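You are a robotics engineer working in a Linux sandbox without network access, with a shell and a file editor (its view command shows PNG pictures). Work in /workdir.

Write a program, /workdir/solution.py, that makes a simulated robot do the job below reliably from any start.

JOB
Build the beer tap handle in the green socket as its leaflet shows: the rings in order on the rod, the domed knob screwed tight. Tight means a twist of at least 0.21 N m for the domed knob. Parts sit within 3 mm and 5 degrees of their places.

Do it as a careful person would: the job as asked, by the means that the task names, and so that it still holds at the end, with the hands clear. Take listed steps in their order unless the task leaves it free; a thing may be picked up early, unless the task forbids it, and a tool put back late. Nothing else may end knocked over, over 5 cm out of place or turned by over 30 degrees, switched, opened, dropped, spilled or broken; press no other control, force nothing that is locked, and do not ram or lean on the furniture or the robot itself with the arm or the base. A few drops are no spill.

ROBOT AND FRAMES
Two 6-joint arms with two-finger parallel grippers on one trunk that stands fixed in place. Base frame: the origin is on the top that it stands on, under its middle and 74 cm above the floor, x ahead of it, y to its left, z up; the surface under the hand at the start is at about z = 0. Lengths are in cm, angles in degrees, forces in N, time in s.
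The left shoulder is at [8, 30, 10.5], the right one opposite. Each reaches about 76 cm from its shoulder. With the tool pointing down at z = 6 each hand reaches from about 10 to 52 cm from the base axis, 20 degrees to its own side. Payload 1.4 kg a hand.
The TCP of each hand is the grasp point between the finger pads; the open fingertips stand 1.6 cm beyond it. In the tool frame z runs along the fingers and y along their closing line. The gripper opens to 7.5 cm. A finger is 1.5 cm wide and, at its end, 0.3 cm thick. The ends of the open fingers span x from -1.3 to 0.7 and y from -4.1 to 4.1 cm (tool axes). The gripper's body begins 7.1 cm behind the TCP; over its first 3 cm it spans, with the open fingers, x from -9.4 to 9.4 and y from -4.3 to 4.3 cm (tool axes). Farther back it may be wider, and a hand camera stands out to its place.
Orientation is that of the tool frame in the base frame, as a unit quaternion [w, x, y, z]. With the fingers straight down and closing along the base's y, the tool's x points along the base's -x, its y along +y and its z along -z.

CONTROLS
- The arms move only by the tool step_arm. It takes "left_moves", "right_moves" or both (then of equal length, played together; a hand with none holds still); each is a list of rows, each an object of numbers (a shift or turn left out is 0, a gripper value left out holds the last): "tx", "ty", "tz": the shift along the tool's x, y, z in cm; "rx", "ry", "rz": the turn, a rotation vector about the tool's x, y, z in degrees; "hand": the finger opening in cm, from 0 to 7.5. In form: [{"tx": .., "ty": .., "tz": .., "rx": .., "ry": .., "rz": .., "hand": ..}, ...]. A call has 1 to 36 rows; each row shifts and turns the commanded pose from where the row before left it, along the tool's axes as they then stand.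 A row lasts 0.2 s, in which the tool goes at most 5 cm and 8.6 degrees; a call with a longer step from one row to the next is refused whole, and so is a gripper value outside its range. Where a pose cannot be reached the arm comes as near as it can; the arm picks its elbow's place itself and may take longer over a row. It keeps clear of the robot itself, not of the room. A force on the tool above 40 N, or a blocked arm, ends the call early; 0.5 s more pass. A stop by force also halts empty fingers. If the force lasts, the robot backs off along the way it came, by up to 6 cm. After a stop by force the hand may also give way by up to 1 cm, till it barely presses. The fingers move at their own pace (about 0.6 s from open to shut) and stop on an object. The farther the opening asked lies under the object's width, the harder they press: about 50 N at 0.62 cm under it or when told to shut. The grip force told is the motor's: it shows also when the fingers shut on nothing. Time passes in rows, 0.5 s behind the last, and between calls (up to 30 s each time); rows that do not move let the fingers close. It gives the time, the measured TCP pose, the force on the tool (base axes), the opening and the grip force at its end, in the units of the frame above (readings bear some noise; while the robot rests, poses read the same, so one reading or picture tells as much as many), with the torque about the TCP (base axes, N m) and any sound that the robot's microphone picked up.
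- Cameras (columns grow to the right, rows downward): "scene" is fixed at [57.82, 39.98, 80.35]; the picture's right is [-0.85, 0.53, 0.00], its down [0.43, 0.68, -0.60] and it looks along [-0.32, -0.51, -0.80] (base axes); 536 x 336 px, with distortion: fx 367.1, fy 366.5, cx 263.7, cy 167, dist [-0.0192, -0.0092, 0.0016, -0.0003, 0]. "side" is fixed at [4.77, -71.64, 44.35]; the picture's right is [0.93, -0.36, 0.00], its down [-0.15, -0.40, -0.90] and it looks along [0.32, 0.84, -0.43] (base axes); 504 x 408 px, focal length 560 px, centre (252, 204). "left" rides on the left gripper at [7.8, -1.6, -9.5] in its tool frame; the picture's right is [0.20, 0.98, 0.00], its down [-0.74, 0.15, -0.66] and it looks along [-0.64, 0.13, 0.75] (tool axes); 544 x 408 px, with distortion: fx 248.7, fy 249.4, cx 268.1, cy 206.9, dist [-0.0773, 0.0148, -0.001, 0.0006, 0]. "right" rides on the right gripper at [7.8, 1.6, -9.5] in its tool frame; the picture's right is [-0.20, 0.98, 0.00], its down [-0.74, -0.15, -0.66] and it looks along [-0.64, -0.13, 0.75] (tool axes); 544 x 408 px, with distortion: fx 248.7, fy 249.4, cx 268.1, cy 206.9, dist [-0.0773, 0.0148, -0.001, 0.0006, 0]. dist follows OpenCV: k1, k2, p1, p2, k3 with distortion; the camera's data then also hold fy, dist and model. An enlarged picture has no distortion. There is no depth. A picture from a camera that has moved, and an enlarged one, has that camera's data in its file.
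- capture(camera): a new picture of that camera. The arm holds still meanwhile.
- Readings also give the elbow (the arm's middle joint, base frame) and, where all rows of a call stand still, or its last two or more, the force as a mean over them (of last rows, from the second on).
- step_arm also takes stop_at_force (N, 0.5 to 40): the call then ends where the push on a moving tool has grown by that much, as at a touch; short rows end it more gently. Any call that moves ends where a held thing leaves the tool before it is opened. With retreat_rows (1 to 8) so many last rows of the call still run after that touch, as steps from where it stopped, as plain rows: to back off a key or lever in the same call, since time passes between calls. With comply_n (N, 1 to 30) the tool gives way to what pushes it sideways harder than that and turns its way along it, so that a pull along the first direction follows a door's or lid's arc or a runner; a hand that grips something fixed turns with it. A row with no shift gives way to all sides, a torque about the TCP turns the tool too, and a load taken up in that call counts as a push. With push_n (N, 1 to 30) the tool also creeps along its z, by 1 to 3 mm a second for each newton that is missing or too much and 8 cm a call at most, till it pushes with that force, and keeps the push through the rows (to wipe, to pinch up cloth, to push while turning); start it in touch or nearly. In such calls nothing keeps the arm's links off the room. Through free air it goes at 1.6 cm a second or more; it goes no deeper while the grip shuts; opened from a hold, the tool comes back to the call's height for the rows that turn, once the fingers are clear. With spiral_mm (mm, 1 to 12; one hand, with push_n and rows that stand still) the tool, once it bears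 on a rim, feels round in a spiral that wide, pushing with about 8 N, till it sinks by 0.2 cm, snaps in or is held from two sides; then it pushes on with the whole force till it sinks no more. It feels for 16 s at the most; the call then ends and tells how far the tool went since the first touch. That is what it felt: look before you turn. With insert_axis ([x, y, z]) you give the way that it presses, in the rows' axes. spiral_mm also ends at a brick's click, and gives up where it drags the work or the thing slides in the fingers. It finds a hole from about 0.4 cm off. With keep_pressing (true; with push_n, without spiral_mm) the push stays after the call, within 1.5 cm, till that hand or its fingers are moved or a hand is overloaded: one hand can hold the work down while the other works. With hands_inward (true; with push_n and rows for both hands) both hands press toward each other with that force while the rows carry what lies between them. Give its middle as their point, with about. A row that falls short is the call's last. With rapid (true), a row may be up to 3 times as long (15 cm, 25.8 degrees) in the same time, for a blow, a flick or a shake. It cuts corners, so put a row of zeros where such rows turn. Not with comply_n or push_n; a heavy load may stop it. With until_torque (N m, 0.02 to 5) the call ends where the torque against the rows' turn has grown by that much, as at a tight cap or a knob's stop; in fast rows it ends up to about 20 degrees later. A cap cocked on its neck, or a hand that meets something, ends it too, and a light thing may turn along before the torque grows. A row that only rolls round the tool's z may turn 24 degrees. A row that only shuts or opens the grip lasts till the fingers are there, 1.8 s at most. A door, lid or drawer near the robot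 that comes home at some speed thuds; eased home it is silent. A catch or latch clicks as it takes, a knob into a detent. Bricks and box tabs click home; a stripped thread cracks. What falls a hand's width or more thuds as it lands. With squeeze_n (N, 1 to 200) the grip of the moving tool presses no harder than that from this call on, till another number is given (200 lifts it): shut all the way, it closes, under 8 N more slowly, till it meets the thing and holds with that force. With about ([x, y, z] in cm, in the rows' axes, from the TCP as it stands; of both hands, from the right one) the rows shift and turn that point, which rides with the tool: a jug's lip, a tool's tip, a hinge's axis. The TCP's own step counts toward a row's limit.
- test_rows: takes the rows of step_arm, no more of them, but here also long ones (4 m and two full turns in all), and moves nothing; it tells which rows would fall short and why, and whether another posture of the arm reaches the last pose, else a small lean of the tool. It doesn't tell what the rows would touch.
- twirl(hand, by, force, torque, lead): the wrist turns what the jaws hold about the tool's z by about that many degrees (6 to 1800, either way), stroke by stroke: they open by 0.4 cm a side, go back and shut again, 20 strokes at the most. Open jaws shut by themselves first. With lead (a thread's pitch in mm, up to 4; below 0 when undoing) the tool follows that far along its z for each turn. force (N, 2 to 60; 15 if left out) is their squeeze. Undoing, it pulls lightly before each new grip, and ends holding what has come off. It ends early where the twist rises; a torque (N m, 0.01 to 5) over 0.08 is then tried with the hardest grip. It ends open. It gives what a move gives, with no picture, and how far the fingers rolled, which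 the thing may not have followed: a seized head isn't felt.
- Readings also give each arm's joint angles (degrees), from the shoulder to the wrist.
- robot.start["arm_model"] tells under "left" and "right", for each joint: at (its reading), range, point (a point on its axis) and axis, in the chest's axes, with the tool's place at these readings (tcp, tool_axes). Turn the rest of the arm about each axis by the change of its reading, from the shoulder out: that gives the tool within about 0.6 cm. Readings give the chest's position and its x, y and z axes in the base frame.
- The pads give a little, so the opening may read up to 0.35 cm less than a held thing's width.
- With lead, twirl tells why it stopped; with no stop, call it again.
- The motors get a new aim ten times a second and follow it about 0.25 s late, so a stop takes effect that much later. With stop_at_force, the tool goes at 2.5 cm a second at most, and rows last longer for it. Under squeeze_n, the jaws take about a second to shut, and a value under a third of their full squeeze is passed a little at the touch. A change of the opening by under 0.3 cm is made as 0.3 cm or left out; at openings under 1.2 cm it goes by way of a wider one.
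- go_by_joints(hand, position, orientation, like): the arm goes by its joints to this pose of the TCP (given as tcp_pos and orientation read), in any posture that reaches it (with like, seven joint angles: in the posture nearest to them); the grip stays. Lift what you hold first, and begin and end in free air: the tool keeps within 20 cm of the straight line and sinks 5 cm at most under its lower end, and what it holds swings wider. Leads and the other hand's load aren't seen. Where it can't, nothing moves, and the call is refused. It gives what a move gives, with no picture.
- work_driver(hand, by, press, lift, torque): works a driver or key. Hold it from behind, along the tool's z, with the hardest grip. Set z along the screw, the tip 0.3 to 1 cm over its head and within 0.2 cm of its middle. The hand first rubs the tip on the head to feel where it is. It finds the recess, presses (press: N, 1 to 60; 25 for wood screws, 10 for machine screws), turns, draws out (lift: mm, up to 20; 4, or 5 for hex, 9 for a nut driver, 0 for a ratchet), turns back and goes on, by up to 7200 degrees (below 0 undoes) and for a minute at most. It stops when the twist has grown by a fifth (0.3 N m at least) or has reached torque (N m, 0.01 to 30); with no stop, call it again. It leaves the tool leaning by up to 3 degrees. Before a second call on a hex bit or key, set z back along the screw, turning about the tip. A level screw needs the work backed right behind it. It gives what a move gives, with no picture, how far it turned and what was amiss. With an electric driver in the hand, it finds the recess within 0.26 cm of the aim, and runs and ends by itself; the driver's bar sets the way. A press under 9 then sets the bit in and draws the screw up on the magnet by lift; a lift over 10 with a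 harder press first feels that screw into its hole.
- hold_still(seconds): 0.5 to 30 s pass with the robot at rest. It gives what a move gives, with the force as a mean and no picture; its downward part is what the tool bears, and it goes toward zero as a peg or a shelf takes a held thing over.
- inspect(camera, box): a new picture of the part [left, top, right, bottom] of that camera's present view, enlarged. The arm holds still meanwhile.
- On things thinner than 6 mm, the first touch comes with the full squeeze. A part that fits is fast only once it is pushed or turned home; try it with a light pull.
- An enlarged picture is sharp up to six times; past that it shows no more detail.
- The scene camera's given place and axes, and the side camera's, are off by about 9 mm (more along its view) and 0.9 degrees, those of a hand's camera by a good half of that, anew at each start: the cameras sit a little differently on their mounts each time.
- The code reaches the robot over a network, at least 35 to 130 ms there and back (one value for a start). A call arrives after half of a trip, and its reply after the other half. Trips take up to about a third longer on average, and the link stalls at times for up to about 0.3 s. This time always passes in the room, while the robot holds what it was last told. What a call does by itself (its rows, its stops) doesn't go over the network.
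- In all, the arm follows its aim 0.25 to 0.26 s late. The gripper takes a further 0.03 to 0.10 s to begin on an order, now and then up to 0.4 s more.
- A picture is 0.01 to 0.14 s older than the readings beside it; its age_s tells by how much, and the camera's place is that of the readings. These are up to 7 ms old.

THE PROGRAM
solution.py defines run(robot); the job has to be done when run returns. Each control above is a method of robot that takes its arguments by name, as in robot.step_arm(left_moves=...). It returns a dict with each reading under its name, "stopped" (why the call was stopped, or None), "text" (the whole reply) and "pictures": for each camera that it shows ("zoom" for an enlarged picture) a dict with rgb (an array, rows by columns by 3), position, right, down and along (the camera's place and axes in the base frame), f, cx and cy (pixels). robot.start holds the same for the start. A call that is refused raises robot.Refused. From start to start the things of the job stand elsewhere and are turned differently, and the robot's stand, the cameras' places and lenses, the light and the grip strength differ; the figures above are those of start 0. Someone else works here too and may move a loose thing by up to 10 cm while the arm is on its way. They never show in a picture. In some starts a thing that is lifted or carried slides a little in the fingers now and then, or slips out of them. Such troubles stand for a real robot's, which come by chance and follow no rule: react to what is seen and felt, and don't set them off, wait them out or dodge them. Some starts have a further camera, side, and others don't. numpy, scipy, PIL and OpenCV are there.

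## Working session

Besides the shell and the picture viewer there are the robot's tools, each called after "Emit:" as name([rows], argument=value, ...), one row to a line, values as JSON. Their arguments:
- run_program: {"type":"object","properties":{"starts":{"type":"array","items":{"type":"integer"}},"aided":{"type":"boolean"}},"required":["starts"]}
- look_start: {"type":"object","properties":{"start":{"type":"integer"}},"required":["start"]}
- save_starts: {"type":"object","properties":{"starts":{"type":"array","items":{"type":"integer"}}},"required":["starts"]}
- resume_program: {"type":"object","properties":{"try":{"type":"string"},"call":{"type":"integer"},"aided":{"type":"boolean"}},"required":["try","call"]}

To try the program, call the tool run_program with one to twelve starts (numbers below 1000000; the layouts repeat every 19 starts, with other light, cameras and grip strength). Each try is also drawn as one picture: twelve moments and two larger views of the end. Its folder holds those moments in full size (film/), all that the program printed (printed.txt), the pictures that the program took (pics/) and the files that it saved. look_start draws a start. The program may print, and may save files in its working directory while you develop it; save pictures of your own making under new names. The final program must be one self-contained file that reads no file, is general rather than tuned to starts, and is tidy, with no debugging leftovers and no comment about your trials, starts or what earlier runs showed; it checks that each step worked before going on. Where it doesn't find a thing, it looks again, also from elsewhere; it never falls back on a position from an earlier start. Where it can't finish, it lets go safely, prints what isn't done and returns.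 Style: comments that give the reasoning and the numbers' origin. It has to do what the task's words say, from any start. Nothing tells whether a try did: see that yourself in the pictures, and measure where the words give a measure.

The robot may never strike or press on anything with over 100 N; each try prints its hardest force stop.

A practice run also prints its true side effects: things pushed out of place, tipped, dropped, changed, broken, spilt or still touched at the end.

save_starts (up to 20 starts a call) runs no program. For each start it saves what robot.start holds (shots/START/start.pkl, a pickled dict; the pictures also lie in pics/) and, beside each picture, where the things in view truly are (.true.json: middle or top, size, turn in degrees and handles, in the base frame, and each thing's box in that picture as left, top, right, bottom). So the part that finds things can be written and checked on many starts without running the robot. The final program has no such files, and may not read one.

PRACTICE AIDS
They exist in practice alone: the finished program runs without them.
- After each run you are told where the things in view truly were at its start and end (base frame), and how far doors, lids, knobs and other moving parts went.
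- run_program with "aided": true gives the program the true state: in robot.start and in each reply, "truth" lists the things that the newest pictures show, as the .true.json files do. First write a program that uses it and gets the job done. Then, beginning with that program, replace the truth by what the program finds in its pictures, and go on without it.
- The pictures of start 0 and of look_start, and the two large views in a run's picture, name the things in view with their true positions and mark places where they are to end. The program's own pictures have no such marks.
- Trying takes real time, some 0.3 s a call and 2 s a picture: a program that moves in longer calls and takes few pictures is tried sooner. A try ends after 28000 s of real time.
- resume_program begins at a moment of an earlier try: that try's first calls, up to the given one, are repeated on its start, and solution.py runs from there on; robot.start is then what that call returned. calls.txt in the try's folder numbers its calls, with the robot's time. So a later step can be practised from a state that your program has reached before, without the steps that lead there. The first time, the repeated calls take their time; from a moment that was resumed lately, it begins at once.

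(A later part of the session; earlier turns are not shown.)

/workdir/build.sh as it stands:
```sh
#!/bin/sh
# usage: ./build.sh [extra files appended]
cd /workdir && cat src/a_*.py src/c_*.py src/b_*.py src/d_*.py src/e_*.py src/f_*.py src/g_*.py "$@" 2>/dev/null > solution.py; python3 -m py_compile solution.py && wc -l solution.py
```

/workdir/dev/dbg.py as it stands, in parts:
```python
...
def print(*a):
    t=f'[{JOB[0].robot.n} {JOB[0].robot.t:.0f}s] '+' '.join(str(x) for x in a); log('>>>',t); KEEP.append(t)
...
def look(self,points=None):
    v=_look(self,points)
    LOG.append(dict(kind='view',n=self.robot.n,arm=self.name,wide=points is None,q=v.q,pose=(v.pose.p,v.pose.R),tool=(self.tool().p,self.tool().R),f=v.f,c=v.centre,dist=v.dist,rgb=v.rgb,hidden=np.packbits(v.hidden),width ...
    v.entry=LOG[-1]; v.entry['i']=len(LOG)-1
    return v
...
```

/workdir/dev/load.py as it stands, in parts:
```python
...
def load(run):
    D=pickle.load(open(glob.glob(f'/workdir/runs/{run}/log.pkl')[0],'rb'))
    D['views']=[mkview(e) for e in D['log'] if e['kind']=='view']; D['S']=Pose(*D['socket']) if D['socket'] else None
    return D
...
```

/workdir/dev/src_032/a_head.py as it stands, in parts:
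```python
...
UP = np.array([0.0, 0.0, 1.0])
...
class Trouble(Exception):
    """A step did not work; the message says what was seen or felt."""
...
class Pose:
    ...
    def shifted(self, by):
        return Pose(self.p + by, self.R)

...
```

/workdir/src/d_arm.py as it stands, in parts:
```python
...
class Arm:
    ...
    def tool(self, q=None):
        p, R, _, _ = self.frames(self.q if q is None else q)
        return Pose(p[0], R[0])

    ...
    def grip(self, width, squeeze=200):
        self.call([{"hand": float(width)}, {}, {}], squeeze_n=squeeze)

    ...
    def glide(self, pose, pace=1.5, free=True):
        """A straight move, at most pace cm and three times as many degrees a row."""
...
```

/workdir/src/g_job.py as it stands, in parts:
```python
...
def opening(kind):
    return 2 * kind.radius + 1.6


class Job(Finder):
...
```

```bash
cd /workdir; for r in runs/047_*; do echo $r; grep -E "\] (rod|foot|holder)" $r/trace.txt | grep -v "holder  0.[0-4]" | cut -c1-125; done; cat dev/stats.py
```

```text
runs/047_start103
[54 v28 r] holder  0.55 lean 0.0 yaw 1 at [  6.05 -12.09   0.1 ]
[64 v37 r] holder  0.72 lean 0.0 yaw 1 at [  5.37 -12.    -0.22]
[72 v43 r] rod  0.88 lean 0.6 yaw 0 at [  5.6  -12.03   8.56] err [-0.16 -0.15 -0.04] t0 yawerr -21.2
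[94 v57 r] rod near  0.87 lean 0.9 yaw 0 at [  5.71 -11.95   0.57] err [ 0.07 -0.05  0.17] t0 yawerr -21.2
[99 v58 r] foot  0.74 lean 0.1 yaw -39 at [  5.55 -12.    16.49] err [ 0.19 -0.01  0.19] t0 yawerr -0.2
[102 v59 r] foot  0.86 lean 1.4 yaw 1 at [-0.18 -0.2  16.82] err [-0.15 -0.15  0.02] t0 yawerr -0.2
[104 v60 r] foot  0.93 lean 0.4 yaw 1 at [-0.05  0.02 14.08] err [-0.15 -0.   -0.02] t2 yawerr -0.5
[121 v61 r] rod near  0.81 lean 0.8 yaw -0 at [-0.05 -0.07  1.07] err [-0.09 -0.17  0.07] t0 yawerr -2.2
runs/047_start109
[56 v30 r] holder  0.72 lean 0.0 yaw 2 at [  5.98 -11.72  -0.06]
[61 v33 r] rod  0.90 lean 0.1 yaw -0 at [  5.98 -11.85   8.56] err [ 0.01 -0.07 -0.04] t0 yawerr -22.3
[74 v39 r] rod near  0.85 lean 0.5 yaw -0 at [  5.95 -11.82   0.42] err [-0.07 -0.08  0.02] t0 yawerr -22.3
[82 v40 r] foot  0.86 lean 0.2 yaw -38 at [  5.61 -11.91  16.72] err [-0.05 -0.02 -0.08] t1 yawerr -0.6
[85 v41 r] foot  0.93 lean 0.4 yaw -57 at [ 0.08 -0.01 17.  ] err [-0.13 -0.02 -0.1 ] t2 yawerr 0.6
[90 v42 r] foot  0.89 lean 0.1 yaw -58 at [-0.05 -0.04 14.05] err [-0.15  0.05 -0.05] t2 yawerr 0.5
[108 v43 r] rod near  0.87 lean 0.4 yaw -0 at [ 0.01 -0.06  0.99] err [-0.02 -0.1  -0.01] t0 yawerr -2.3
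runs/047_start110
[55 v29 r] holder  0.82 lean 0.0 yaw 2 at [  5.87 -11.83  -0.06]
[60 v32 r] rod  0.83 lean 1.5 yaw -0 at [  5.77 -12.11   8.47] err [-0.12 -0.19 -0.13] t0 yawerr -19.9
[79 v43 r] rod near  0.76 lean 1.1 yaw -0 at [  5.88 -11.99   0.37] err [-0.17 -0.05 -0.03] t0 yawerr -19.9
[85 v44 r] foot  0.84 lean 0.2 yaw -40 at [  5.6  -11.98  16.58] err [-0.19 -0.06 -0.12] t2 yawerr 0.4
[89 v45 r] foot  0.94 lean 0.1 yaw 1 at [ 0.   -0.1  16.92] err [-0.1  -0.11 -0.08] t2 yawerr -1.1
[94 v46 r] foot  0.93 lean 0.1 yaw 2 at [-0.06 -0.11 14.12] err [-0.07 -0.11 -0.18] t2 yawerr -1.1
[111 v47 r] rod near  0.78 lean 0.3 yaw -0 at [-0.03 -0.11  0.96] err [ 0.   -0.1  -0.04] t0 yawerr -2.9
runs/047_start99
[56 v30 r] holder  0.53 lean 0.0 yaw -0 at [  5.86 -12.06  -0.1 ]
[59 v33 r] holder  0.72 lean 0.0 yaw -0 at [  5.46 -12.04  -0.03]
[63 v35 r] rod  0.73 lean 0.9 yaw -0 at [  5.46 -12.3    8.65] err [-0.08 -0.31  0.05] t0 yawerr -20.2
[76 v41 r] rod near  0.68 lean 1.7 yaw -0 at [  5.54 -12.07   0.5 ] err [-0.24 -0.09  0.1 ] t0 yawerr -20.2
[85 v42 r] foot  0.84 lean 0.6 yaw -40 at [  5.47 -12.06  16.53] err [-0.18 -0.1   0.03] t2 yawerr -0.2
[89 v43 r] foot  0.91 lean 0.6 yaw -57 at [ 0.1   0.11 16.8 ] err [-0.02 -0.11  0.  ] t2 yawerr 1.6
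[93 v44 r] foot  0.94 lean 0.4 yaw -62 at [-0.05  0.08 14.15] err [-0.05 -0.13 -0.05] t2 yawerr 0.1
[112 v45 r] rod near  0.79 lean 0.3 yaw -0 at [ 0.02 -0.11  0.98] err [-0.02 -0.14 -0.02] t0 yawerr -0.2
import sys,glob,re,numpy as np,collections
np.set_printoptions(precision=2,suppress=True,linewidth=190)
S=collections.defaultdict(list); E=collections.defaultdict(list)
for pat in sys.argv[1:]:
  for f in sorted(glob.glob(f'/workdir/runs/{pat}/trace.txt')):
    for l in open(f):
        m=re.match(r'\[(\d+) v(\d+) (\w)\] (rod near|rod stands|rod|foot|in hand|tip|sits|socket|holder|seat|probe) (.{0,5}) (-?\d\.\d\d) lean',l)
        if m:
            k=(m[4],m[5]); S[k].append((float(m[6]),f.split('/')[3][4:].replace('start','')+':'+m[2]))
            e=re.search(r'err \[([^\]]*)\]',l)
            if e: E[k].append([float(x) for x in e[1].split()])
for k in sorted(S):
    v=sorted(S[k]); e=np.array(E[k])
    print(k,len(v),'med %.2f'%v[len(v)//2][0],'low',' '.join('%.2f(%s)'%x for x in v[:4]), '' if not len(e) else 'err mean %s max %s'%(e.mean(0),np.abs(e).max(0)))
```

```bash
cd /workdir && ls pics shots | head -60; ls runs/002_start12/pics runs/003_start12/pics | head -40; cat start0/pics/000_scene.json | head -40; python3 - <<'E'
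import json,glob
f=sorted(glob.glob('/workdir/shots/*/pics/*scene.true.json'))[0]
d=json.load(open(f))
for t in (d if isinstance(d,list) else d.get('things',d)): print(t)
E
```

```text
pics:
a.png
b.png
sheet0.png
sheet1.png
sheet2.png

shots:
0
1
10
11
12
13
14
15
17
18
2
3
4
5
6
7
8
9
runs/002_start12/pics:
000_left.json
000_left.png
000_right.json
000_right.png
000_scene.json
000_scene.png
000_side.json
000_side.png
001_zoom.json
001_zoom.png
002_zoom.json
002_zoom.png
003_zoom.json
003_zoom.png
004_zoom.json
004_zoom.png
005_zoom.json
005_zoom.png
006_zoom.json
006_zoom.png
007_zoom.json
007_zoom.png

runs/003_start12/pics:
000_left.json
000_left.png
000_right.json
000_right.png
000_scene.json
000_scene.png
000_side.json
000_side.png
031_left.json
031_left.png
032_zoom.json
032_zoom.png
035_right.json
035_right.png
036_zoom.json
{"position": [57.82, 39.98, 80.35], "right": [-0.8467, 0.532, 0.0], "down": [0.4265, 0.6788, -0.5977], "along": [-0.318, -0.5061, -0.8017], "f": 367.1, "cx": 263.7, "cy": 167.0, "fy": 366.5, "dist": [-0.0192, -0.0092, 0.0016, -0.0003, 0], "model": "radial", "age_s": 0.05}{'name': 'core rod', 'centre': [43.0, -17.0, 8.6], 'size': [2.5, 2.5, 16.4], 'yaw': -70.0, 'tilt': 0, 'foot_top_z': [0.4, 16.8], 'box': [189, 143, 205, 184]}
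{'name': 'brown foot ring', 'centre': [47.5, 15.1, 1.1], 'size': [2.9, 2.9, 2.2], 'yaw': -168.0, 'tilt': 0, 'foot_top_z': [0.0, 2.2], 'box': [242, 284, 255, 300]}
{'name': 'pale ring', 'centre': [30.0, -23.8, 0.8], 'size': [3.2, 3.2, 1.6], 'yaw': 115.0, 'tilt': 0, 'foot_top_z': [0.0, 1.6], 'box': [225, 140, 236, 152]}
{'name': 'red cone ring', 'centre': [34.4, -16.8, 1.2], 'size': [3.9, 3.9, 2.4], 'yaw': 39.0, 'tilt': 0, 'foot_top_z': [0.0, 2.4], 'box': [222, 160, 236, 175]}
{'name': 'black ring', 'centre': [37.5, 13.4, 0.8], 'size': [4.2, 4.2, 1.5], 'yaw': 108.0, 'tilt': 0, 'foot_top_z': [0.0, 1.5], 'box': [273, 253, 291, 273]}
{'name': 'label barrel', 'centre': [45.2, 6.8, 1.5], 'size': [4.2, 4.2, 3.0], 'yaw': 135.0, 'tilt': 0, 'foot_top_z': [0.0, 3.0], 'box': [228, 245, 248, 268]}
{'name': 'oak shoulder ring', 'centre': [33.5, 5.3, 0.8], 'size': [4.2, 4.2, 1.6], 'yaw': -136.0, 'tilt': 0, 'foot_top_z': [0.0, 1.6], 'box': [268, 221, 286, 237]}
{'name': 'domed knob', 'centre': [46.0, 20.6, 1.6], 'size': [3.2, 3.2, 3.2], 'yaw': -18.0, 'tilt': 0, 'foot_top_z': [0.0, 3.2]}
{'name': 'wide green sleeve', 'centre': [41.5, 29.0, 3.8], 'size': [5.6, 5.6, 7.5], 'yaw': 90.0, 'tilt': 0, 'foot_top_z': [0.0, 7.5]}
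{'name': 'red sleeve', 'centre': [34.5, 38.0, 3.8], 'size': [4.3, 4.3, 7.5], 'yaw': 90.0, 'tilt': 0, 'foot_top_z': [0.0, 7.5], 'box': [360, 334, 381, 341]}
{'name': 'worn sleeve', 'centre': [37.5, 51.0, 6.2], 'size': [4.3, 4.3, 7.5], 'yaw': 90.0, 'tilt': 0, 'foot_top_z': [2.4, 9.9]}
{'name': 'pale slat', 'centre': [21.9, -40.6, 2.3], 'size': [24.8, 1.2, 2.6], 'yaw': 0.0, 'tilt': 0, 'foot_top_z': [1.0, 3.6], 'box': [191, 81, 260, 117]}
{'name': 'handle peg', 'centre': [39.0, -53.3, 3.2], 'size': [1.5, 1.5, 5.2], 'yaw': -90.0, 'tilt': 0, 'foot_top_z': [0.6, 5.8]}
{'name': 'pale slat', 'centre': [21.9, -44.8, 2.3], 'size': [24.8, 1.2, 2.6], 'yaw': 0.0, 'tilt': 0, 'foot_top_z': [1.0, 3.6], 'box': [184, 74, 254, 109]}
{'name': 'pale slat', 'centre': [21.9, -49.0, 2.3], 'size': [24.8, 1.2, 2.6], 'yaw': 0.0, 'tilt': 0, 'foot_top_z': [1.0, 3.6], 'box': [182, 68, 247, 100]}
{'name': 'leaflet', 'centre': [60.4, -9.3, 13.3], 'size': [42.0, 19.3, 26.5], 'yaw': -91.0, 'tilt': 0, 'foot_top_z': [0.0, 26.5], 'box': [59, 118, 227, 339]}
```

```bash
cd /workdir && python3 - <<'E'
import cv2,glob,numpy as np
ims=[cv2.resize(cv2.imread(f),(672,480)) for f in sorted(glob.glob('runs/002_start12/pics/00[1-7]_zoom.png'))[:6]]
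cv2.imwrite('pics/a.png',np.vstack([np.hstack(ims[i:i+2]) for i in (0,2,4)]))
E
```

```text
(no output)
```

View /workdir/pics/a.png

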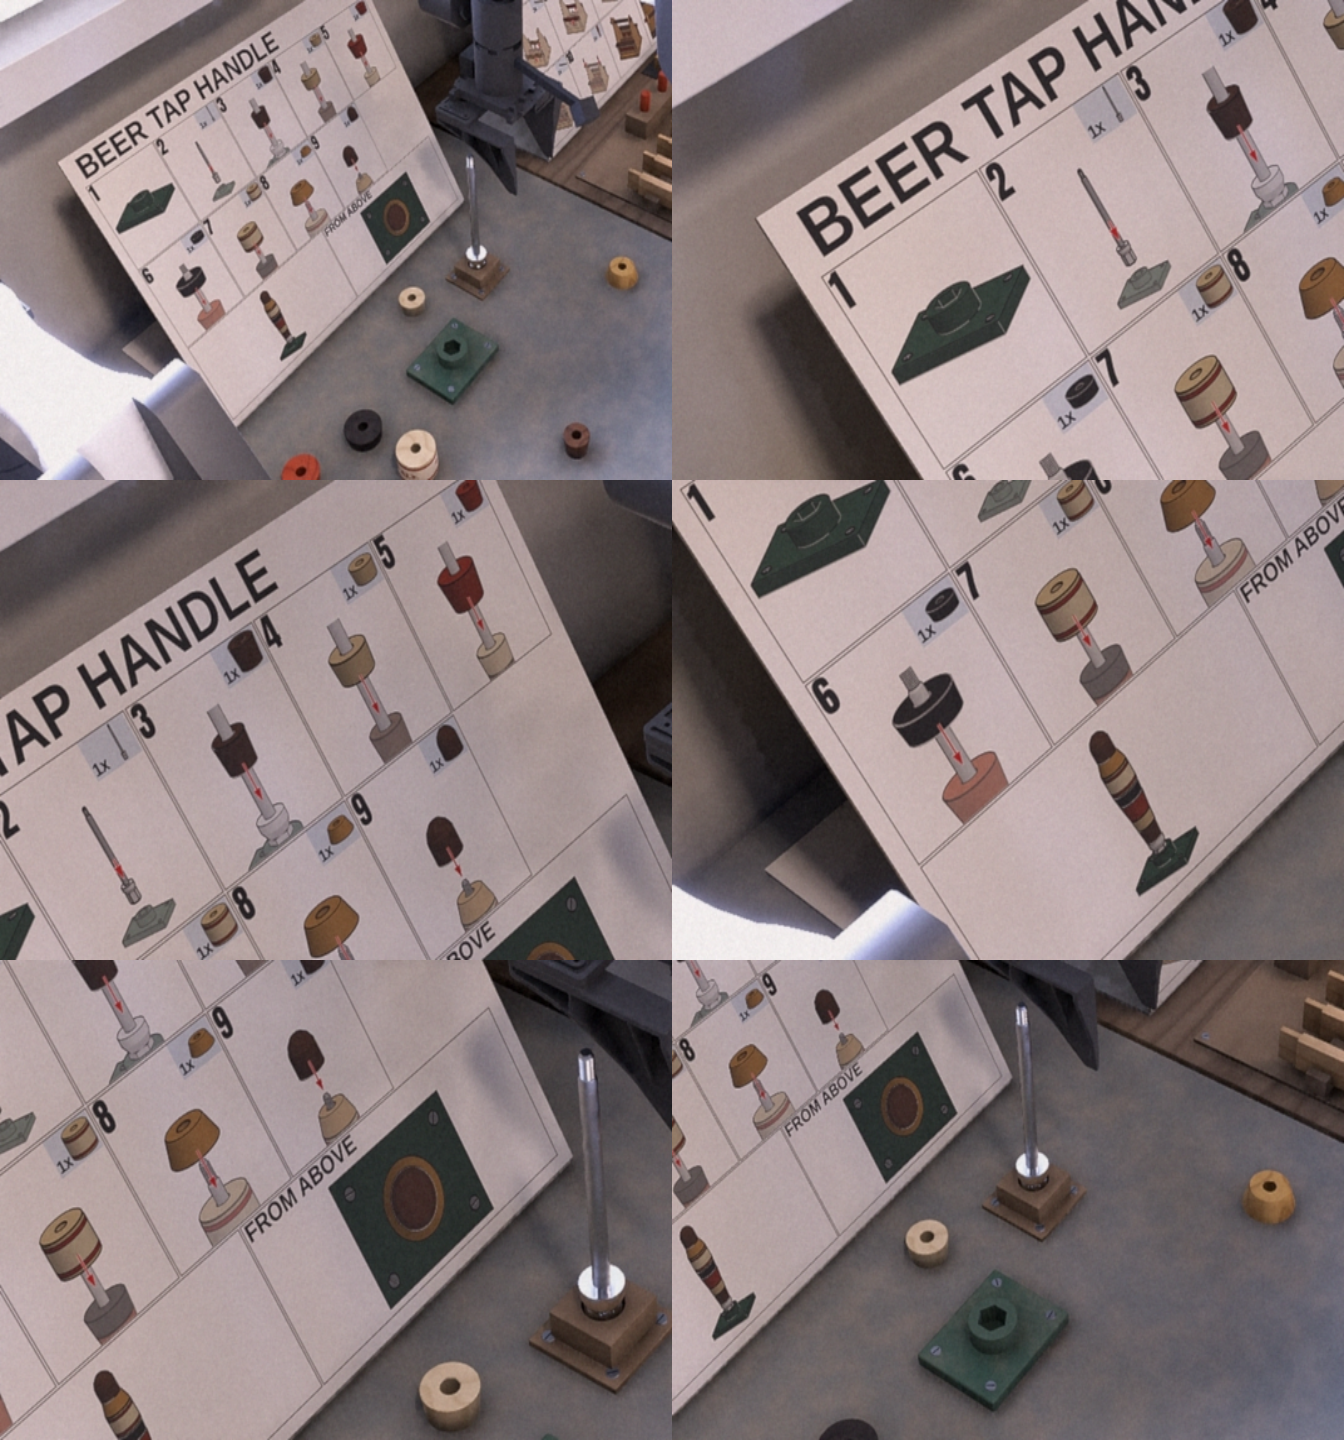

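```bash
cd /workdir && cat dev/res.py; sed -n 1,20p dev/exp14.py; grep -n "knob h\|domed" runs/047_start110/trace.txt | head -20
```

```text
def resumed(robot,run):
    D=pickle.load(open(f'/workdir/runs/{run}/log.pkl','rb')); now=robot.start
    class P:
        Refused=robot.Refused; start=D['start']
        def __getattr__(s,n): return getattr(robot,n)
    j=Job(Spy(P())); _truth(now); j.socket=Pose(*D['socket']); j.room.map=np.float32(D['map']); j.room.least_height=2.4
    for a in j.arms:
        d=D['arms'][a.name]; a.errors=d['errors']; a.tcp_in_camera=d['tcp']; a.sightings=[(q,Pose(p,R),m) for q,p,R,m in d['sightings']]
        a.read(now); a.command=a.q.copy()
    j.room.posts.update({k:v for k,v in D['posts'].items() if k in('plate','boss','holder','rod','stack')})
    return j,D
def tp(j,name): return W(j)(TRUTH[name]['centre'])

import os
def drop(j,rng):
    a=j.right
    # throw the rod down near the holder or the socket, with a small lean
    base=(j.holder.p if rng.random()<.6 else j.socket.p)+np.r_[rng.normal(0,1.2,2),0]
    grip=j.held[2]; yaw=(a.tool()@grip).yaw()
    P=Pose(base+4*UP,rot(np.r_[rng.normal(0,.08,2),0])@spin(yaw))@grip.inverse()
    a.glide(P,1.0); a.grip(6.5); j.held=None; a.load=a.load[:0]
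    now=a.tool(); a.glide(now.shifted(2*UP-6*spin(heading(now.R))[:,0]),2); j.robot.hold_still(seconds=3)
    return base
def setup(robot):
    run=open('/workdir/dev/which').read().strip()
    j,D=resumed(robot,run); a=j.right
    j.holder=Pose(np.r_[D['posts']['holder'][:2],0],EYE); j.room.posts.pop('stack',None)
    j.room.posts['rod']=(*j.holder.p[:2],1,17)
    for t in D['start']['truth']:
        for k in PARTS:
            if k.name==t['name']: j.note(k,Pose(W(j)(t['centre'])*[1,1,0],EYE))
    a.width=robot.start['right_gripper_width']
25:[53 v27 r] recognise domed 0.86 lean 0.0 yaw 0 odd 0.0 at [10.1  30.59 -0.2 ] err [ 0.19  0.15 -0.2 ] t0
111:[327 v72 r] recognise domed 0.97 lean 0.0 yaw -0 odd 1.7 at [ 9.91 30.54 -0.09] err [-0.01  0.1  -0.09] t0
112:[327 349s] -- pick right domed knob 80 42
114:[336 v73 r] in hand domed 0.80 lean 1.6 yaw 80 at [ 9.81 30.41  3.5 ] err [0.08 0.03 0.1 ] t1
115:[336 358s] -- put_down right domed knob 
116:[338 v74 r] recognise domed 0.23 lean 0.0 yaw -0 odd 4.0 at [ 6.43 21.15  0.07] err [ 1.96 -1.31 -3.73] t3
119:[349 v75 r] recognise domed 0.98 lean 0.0 yaw -0 odd 0.5 at [ 4.68 22.79 -0.06] err [ 0.02  0.02 -0.06] t0
120:[349 371s] -- pick right domed knob 43 25
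122:[358 v76 r] in hand domed 0.80 lean 0.4 yaw 43 at [ 4.66 22.61  4.28] err [-0.02  0.04 -0.02] t0
123:[360 v77 r] in hand domed 0.86 lean 0.3 yaw 17 at [ 0.07 -0.01 19.58] err [ 0.07 -0.11 -0.02] t0
124:[360 v77 r] tip domed 0.88 lean 0.1 yaw 18 at [-0.04 -0.12 17.39]
126:[370] knob h 16.98 T 0.10 F [-3.9 -1.8 -2.7] w 3.07
127:[377] knob h 16.94 T 0.07 F [-3.1 -2.5 -0.7] w 3.14
128:[384] knob h 16.90 T 0.07 F [-3.9 -2.8 -0.4] w 3.1
129:[389] knob h 16.87 T 0.05 F [-5.  -3.2 -0.3] w 3.14
130:[395] knob h 16.83 T 0.05 F [-3.4 -2.  -0.7] w 3.14
131:[400] knob h 16.79 T 0.07 F [-1.9 -1.4  0.2] w 3.1
132:[407] knob h 16.75 T 0.09 F [-2.1 -0.5 -0.3] w 3.14
133:[413] knob h 16.71 T 0.10 F [-4.3 -3.   0.1] w 3.14
134:[419] knob h 16.68 T 0.06 F [-3.2 -2.6 -0.5] w 3.1
```

```bash
cd /workdir && cat > dev/exp17.py <<'E'
# staged faults: drop some parts from a height, interrupt the knob twice
_rng=np.random.default_rng(); _done=set(); _n=[0]
_over=Job.over_tip
def over_tip(self,kind,grip,yaw):
    if kind not in _done:
        _done.add(kind)
        if _rng.random()<.5:
            a=self.right; h=_rng.uniform(0,9)
            try: a.glide(a.tool().shifted(h*UP))
            except Trouble: pass
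            z=(a.tool()@grip).p[2]
            try: a.grip(opening(kind))
            except Trouble: pass
            a.grip(0,40); self.robot.hold_still(seconds=2); a.look(); t=TRUTH[kind.name]
            raise Trouble(f'STAGED drop from {z:.1f} -> {t["centre"]} tilt {t["tilt"]}')
    return _over(self,kind,grip,yaw)
Job.over_tip=over_tip
_tk=Job.trace_knob
def tk(self,h,t):
    _tk(self,h,t); _n[0]+=1
    if _n[0]==5 or (h<16.31 and 'late' not in _done and t>.2 and not _done.add('late')): raise Trouble('STAGED stop')
Job.trace_knob=tk
E
./build.sh dev/dbg.py dev/exp17.py
```

```text
1904 solution.py
```

Emit:
run_program(starts=[97,100,104,109], aided=true)

```text
start 97: the program ran to its end; ended at 933 s after 765 calls; force stops 0; side effects: none; picture: runs/048_start97/film.png
truly, at the start (base frame, cm): core rod middle [38.0, -22.0, 8.6], turned -70.0 degrees; brown foot ring middle [20.4, -12.1, 1.1], turned 127.0 degrees; pale ring middle [28.6, -25.6, 0.8], turned 122.0 degrees; red cone ring middle [35.9, 11.0, 1.2], turned 153.0 degrees; black ring middle [20.7, -20.1, 0.8], turned 113.0 degrees; label barrel middle [41.9, -6.7, 1.5], turned -32.0 degrees; oak shoulder ring middle [18.9, 1.1, 0.8], turned -123.0 degrees; domed knob middle [31.2, 3.0, 1.6], turned -37.0 degrees; wide green sleeve middle [36.5, 24.0, 3.8], turned 90.0 degrees; red sleeve middle [29.5, 33.0, 3.8], turned 90.0 degrees; black thumb nut middle [32.5, 46.0, 12.5], turned -90.0 degrees; clamp washer middle [32.5, 46.0, 10.7], turned 90.0 degrees; worn sleeve middle [32.5, 46.0, 6.2], turned 90.0 degrees; leaflet middle [56.9, 46.0, 13.3], turned -90.0 degrees; pale slat middle [16.9, -45.5, 2.3], turned 0.0 degrees; handle peg middle [34.0, -58.3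, 3.2], turned -90.0 degrees
truly, at the end (base frame, cm): core rod middle [32.5, -10.0, 9.2], turned -30.0 degrees; brown foot ring middle [21.2, -11.0, 1.3], turned 142.0 degrees; pale ring middle [28.6, -25.6, 0.8], turned 122.0 degrees; red cone ring middle [35.9, 11.0, 1.2], turned 153.0 degrees; black ring middle [20.7, -20.1, 0.8], turned 113.0 degrees; label barrel middle [41.9, -6.7, 1.5], turned -32.0 degrees; oak shoulder ring middle [18.9, 1.1, 0.8], turned -123.0 degrees; domed knob middle [31.2, 3.0, 1.6], turned -37.0 degrees; black thumb nut middle [32.5, 46.0, 12.5], turned -90.0 degrees; clamp washer middle [32.5, 46.0, 10.7], turned 90.0 degrees; red sleeve middle [29.5, 33.0, 3.8], turned 90.0 degrees; worn sleeve middle [32.5, 46.0, 6.2], turned 90.0 degrees; pale slat middle [16.9, -45.5, 2.3], turned 0.0 degrees; wide green sleeve middle [36.5, 24.0, 3.8], turned 90.0 degrees; pale slat middle [16.9, -49.8, 2.3], turned 0.0 degrees; pale slat middle [16.9, -54.0, 2.3], turned 0.0 degrees
[131 144s] Trouble with the brown foot ring: STAGED drop from 5.8 -> [21.2, -11.0, 1.3] tilt 86.
[253 306s] Trouble with the brown foot ring: the brown foot ring was not found.
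[380 457s] Trouble with the brown foot ring: the brown foot ring was not found.
[512 614s] Trouble with the brown foot ring: the brown foot ring was not found.
[643 766s] Trouble with the brown foot ring: the brown foot ring was not found.
[752 910s] Trouble with the brown foot ring: the brown foot ring was not found.
[760 924s] Giving up: the brown foot ring did not get to its place in 6 tries. Not done: brown foot ring, pale ring, red cone ring, black ring, label barrel, oak shoulder ring, domed knob. cpu 105

start 100: the program ran to its end; ended at 999 s after 955 calls; force stops 0; side effects: none; picture: runs/048_start100/film.png
truly, at the start (base frame, cm): core rod middle [43.0, -26.8, 8.6], turned -74.0 degrees; brown foot ring middle [14.1, -23.7, 1.1], turned -120.0 degrees; pale ring middle [39.8, -34.9, 0.8], turned 119.0 degrees; red cone ring middle [47.6, -2.6, 1.2], turned 55.0 degrees; black ring middle [22.0, -20.2, 0.8], turned -109.0 degrees; label barrel middle [32.0, 0.5, 1.5], turned 171.0 degrees; oak shoulder ring middle [48.3, -29.1, 0.8], turned -97.0 degrees; domed knob middle [47.3, -17.3, 1.6], turned -35.0 degrees; red sleeve middle [34.5, 28.0, 3.8], turned 90.0 degrees; black thumb nut middle [37.5, 41.0, 12.5], turned -90.0 degrees; clamp washer middle [37.5, 41.0, 10.7], turned 90.0 degrees; worn sleeve middle [37.5, 41.0, 6.2], turned 90.0 degrees; wide green sleeve middle [41.5, 19.0, 3.8], turned 90.0 degrees; leaflet middle [61.9, 41.0, 13.3], turned -90.0 degrees; leaflet middle [62.4, -17.5, 13.3], turned -90.0 degrees; pale slat middle [21.9, -50.6, 2.3], turned 0.0 degrees
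truly, at the end (base frame, cm): core rod middle [37.5, -15.0, 9.2], turned -30.0 degrees; brown foot ring middle [37.5, -15.0, 5.1], turned -114.0 degrees; pale ring middle [37.5, -15.0, 7.0], turned 169.0 degrees; red cone ring middle [37.4, -15.0, 9.0], turned 62.0 degrees; black ring middle [37.4, -15.0, 10.9], turned -85.0 degrees; label barrel middle [37.5, -15.0, 13.2], turned 149.0 degrees; oak shoulder ring middle [37.5, -15.0, 15.5], turned -47.0 degrees; domed knob middle [32.4, -27.7, 1.6], turned 4.0 degrees; black thumb nut middle [37.5, 41.0, 12.5], turned -90.0 degrees; clamp washer middle [37.5, 41.0, 10.7], turned 90.0 degrees; worn sleeve middle [37.5, 41.0, 6.2], turned 90.0 degrees; red sleeve middle [34.5, 28.0, 3.8], turned 90.0 degrees; pale slat middle [21.9, -50.6, 2.3], turned 0.0 degrees; pale slat middle [21.9, -54.8, 2.3], turned 0.0 degrees; wide green sleeve middle [41.5, 19.0, 3.8], turned 90.0 degrees; pale slat middle [21.9, -59.0, 2.3], turned 0.0 degrees
[313 362s] Trouble with the pale ring: STAGED drop from 8.0 -> [38.4, -34.4, 0.8] tilt 0.
[482 538s] Trouble with the label barrel: STAGED drop from 6.0 -> [31.2, -0.4, 1.5] tilt 0.
[555 626s] Trouble with the oak shoulder ring: STAGED drop from 10.9 -> [47.7, -28.7, 1.0] tilt 6.
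[710 771s] Trouble with the oak shoulder ring: the oak shoulder ring was not found.
[786 846s] Trouble with the domed knob: STAGED drop from 4.2 -> [41.5, -21.4, 1.5] tilt 108.
[877 918s] Trouble with the domed knob: the domed knob is not seen in the fingers.
[906 944s] Trouble with the domed knob: the domed knob is not seen in the fingers.
[934 975s] Trouble with the domed knob: the right arm cannot reach along the line.
[935 977s] While getting clear: the right arm cannot reach along the line.
[937 979s] Trouble with the domed knob: a hand is not empty.
[938 980s] While getting clear: the right arm cannot reach along the line.
[940 982s] Trouble with the domed knob: a hand is not empty.
[941 982s] While getting clear: the right arm cannot reach along the line.
[943 984s] Giving up: the domed knob did not get to its place in 6 tries. Not done: domed knob.
[944 985s] While getting clear: the right arm cannot reach along the line. cpu 57

start 104: the program ran to its end; ended at 1084 s after 1018 calls; force stops 0; side effects: none; picture: runs/048_start104/film.png
truly, at the start (base frame, cm): core rod middle [43.1, -32.4, 8.6], turned -74.0 degrees; brown foot ring middle [41.3, 0.5, 1.1], turned 164.0 degrees; pale ring middle [25.7, -10.6, 0.8], turned -23.0 degrees; red cone ring middle [47.0, -16.4, 1.2], turned 137.0 degrees; black ring middle [36.0, -10.3, 0.8], turned 143.0 degrees; label barrel middle [31.5, 8.9, 1.5], turned -112.0 degrees; oak shoulder ring middle [46.6, -24.7, 0.8], turned 102.0 degrees; domed knob middle [42.8, -5.2, 1.6], turned -148.0 degrees; black thumb nut middle [37.5, 36.0, 12.5], turned -90.0 degrees; clamp washer middle [37.5, 36.0, 10.7], turned 90.0 degrees; worn sleeve middle [37.5, 36.0, 6.2], turned 90.0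 degrees; red sleeve middle [34.5, 23.0, 3.8], turned 90.0 degrees; wide green sleeve middle [41.5, 14.0, 3.8], turned 90.0 degrees; leaflet middle [61.9, 36.0, 13.3], turned -90.0 degrees; leaflet middle [61.9, -20.0, 13.3], turned -90.0 degrees; pale slat middle [21.9, -55.6, 2.3], turned 0.0 degrees
truly, at the end (base frame, cm): core rod middle [37.5, -20.0, 9.2], turned -33.0 degrees; brown foot ring middle [37.5, -20.0, 5.1], turned 85.0 degrees; pale ring middle [37.5, -20.0, 7.0], turned -30.0 degrees; red cone ring middle [37.5, -20.0, 9.0], turned 156.0 degrees; black ring middle [37.5, -20.0, 10.9], turned 71.0 degrees; label barrel middle [37.5, -20.0, 13.2], turned -156.0 degrees; oak shoulder ring middle [37.5, -20.0, 15.5], turned 92.0 degrees; domed knob middle [37.5, -20.0, 17.9], turned -173.0 degrees; black thumb nut middle [37.5, 36.0, 12.5], turned -90.0 degrees; clamp washer middle [37.5, 36.0, 10.7], turned 90.0 degrees; worn sleeve middle [37.5, 36.0, 6.2], turned 90.0 degrees; red sleeve middle [34.5, 23.0, 3.8], turned 90.0 degrees; pale slat middle [21.9, -55.6, 2.3], turned 0.0 degrees; pale slat middle [21.9, -59.8, 2.3], turned 0.0 degrees; pale slat middle [21.9, -64.0, 2.3], turned 0.0 degrees; wide green sleeve middle [41.5, 14.0, 3.8], turned 90.0 degrees
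[252 263s] Trouble with the black ring: STAGED drop from 7.9 -> [36.3, -10.8, 0.8] tilt 0.
[325 343s] Trouble with the label barrel: STAGED drop from 5.7 -> [30.0, 8.0, 1.5] tilt 0.
[400 425s] Trouble with the oak shoulder ring: STAGED drop from 9.7 -> [45.3, -25.0, 0.8] tilt 0.
[468 496s] Trouble with the domed knob: STAGED drop from 6.1 -> [43.1, -4.5, 1.6] tilt 0.
[552 620s] Trouble with the domed knob: STAGED stop.
[979 1040s] Trouble with the domed knob: STAGED stop.
[1013 1076s] The knob is tight: 0.41 N m, where 0.21 are asked.
[1017 1080s] The tap handle is built. cpu 21

start 109: the program ran to its end; ended at 843 s after 654 calls; force stops 0; side effects: none; picture: runs/048_start109/film.png
truly, at the start (base frame, cm): core rod middle [38.0, -22.0, 8.6], turned -70.0 degrees; brown foot ring middle [35.3, -2.0, 1.1], turned -99.0 degrees; pale ring middle [29.2, -36.7, 0.8], turned -28.0 degrees; red cone ring middle [22.2, 15.5, 1.2], turned -143.0 degrees; black ring middle [42.5, 1.9, 0.8], turned 17.0 degrees; label barrel middle [41.0, -13.3, 1.5], turned -32.0 degrees; oak shoulder ring middle [30.2, -20.6, 0.8], turned -118.0 degrees; domed knob middle [27.6, 0.2, 1.6], turned -169.0 degrees; wide green sleeve middle [36.5, 24.0, 3.8], turned 90.0 degrees; red sleeve middle [29.5, 33.0, 3.8], turned 90.0 degrees; black thumb nut middle [32.5, 46.0, 12.5], turned -90.0 degrees; clamp washer middle [32.5, 46.0, 10.7], turned 90.0 degrees; worn sleeve middle [32.5, 46.0, 6.2], turned 90.0 degrees; leaflet middle [56.9, 46.0, 13.3], turned -90.0 degrees; leaflet middle [56.9, -10.0, 13.3], turned -90.0 degrees; pale slat middle [16.9, -45.5, 2.3], turned 0.0 degrees
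truly, at the end (base frame, cm): core rod middle [32.5, -10.0, 9.2], turned -33.0 degrees; brown foot ring middle [32.5, -10.0, 5.1], turned -100.0 degrees; pale ring middle [32.5, -10.0, 7.0], turned 25.0 degrees; red cone ring middle [32.5, -10.0, 9.0], turned 173.0 degrees; black ring middle [32.5, -10.0, 10.9], turned 51.0 degrees; label barrel middle [32.5, -10.0, 13.2], turned -110.0 degrees; oak shoulder ring middle [32.5, -10.0, 15.5], turned -101.0 degrees; domed knob middle [32.5, -10.0, 17.9], turned 163.0 degrees; black thumb nut middle [32.5, 46.0, 12.5], turned -90.0 degrees; clamp washer middle [32.5, 46.0, 10.7], turned 90.0 degrees; worn sleeve middle [32.5, 46.0, 6.2], turned 90.0 degrees; red sleeve middle [29.5, 33.0, 3.8], turned 90.0 degrees; pale slat middle [16.9, -45.5, 2.3], turned 0.0 degrees; wide green sleeve middle [36.5, 24.0, 3.8], turned 90.0 degrees; pale slat middle [16.9, -49.8, 2.3], turned 0.0 degrees; pale slat middle [16.9, -54.0, 2.3], turned 0.0 degrees
[203 222s] Trouble with the red cone ring: STAGED drop from 12.6 -> [24.1, 17.1, 1.2] tilt 0.
[314 342s] Trouble with the label barrel: STAGED drop from 10.4 -> [32.8, -17.0, 1.5] tilt 180.
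[458 526s] Trouble with the domed knob: STAGED stop.
[616 797s] Trouble with the domed knob: STAGED stop.
[649 835s] The knob is tight: 0.39 N m, where 0.21 are asked.
[653 838s] The tap handle is built. cpu 16
```

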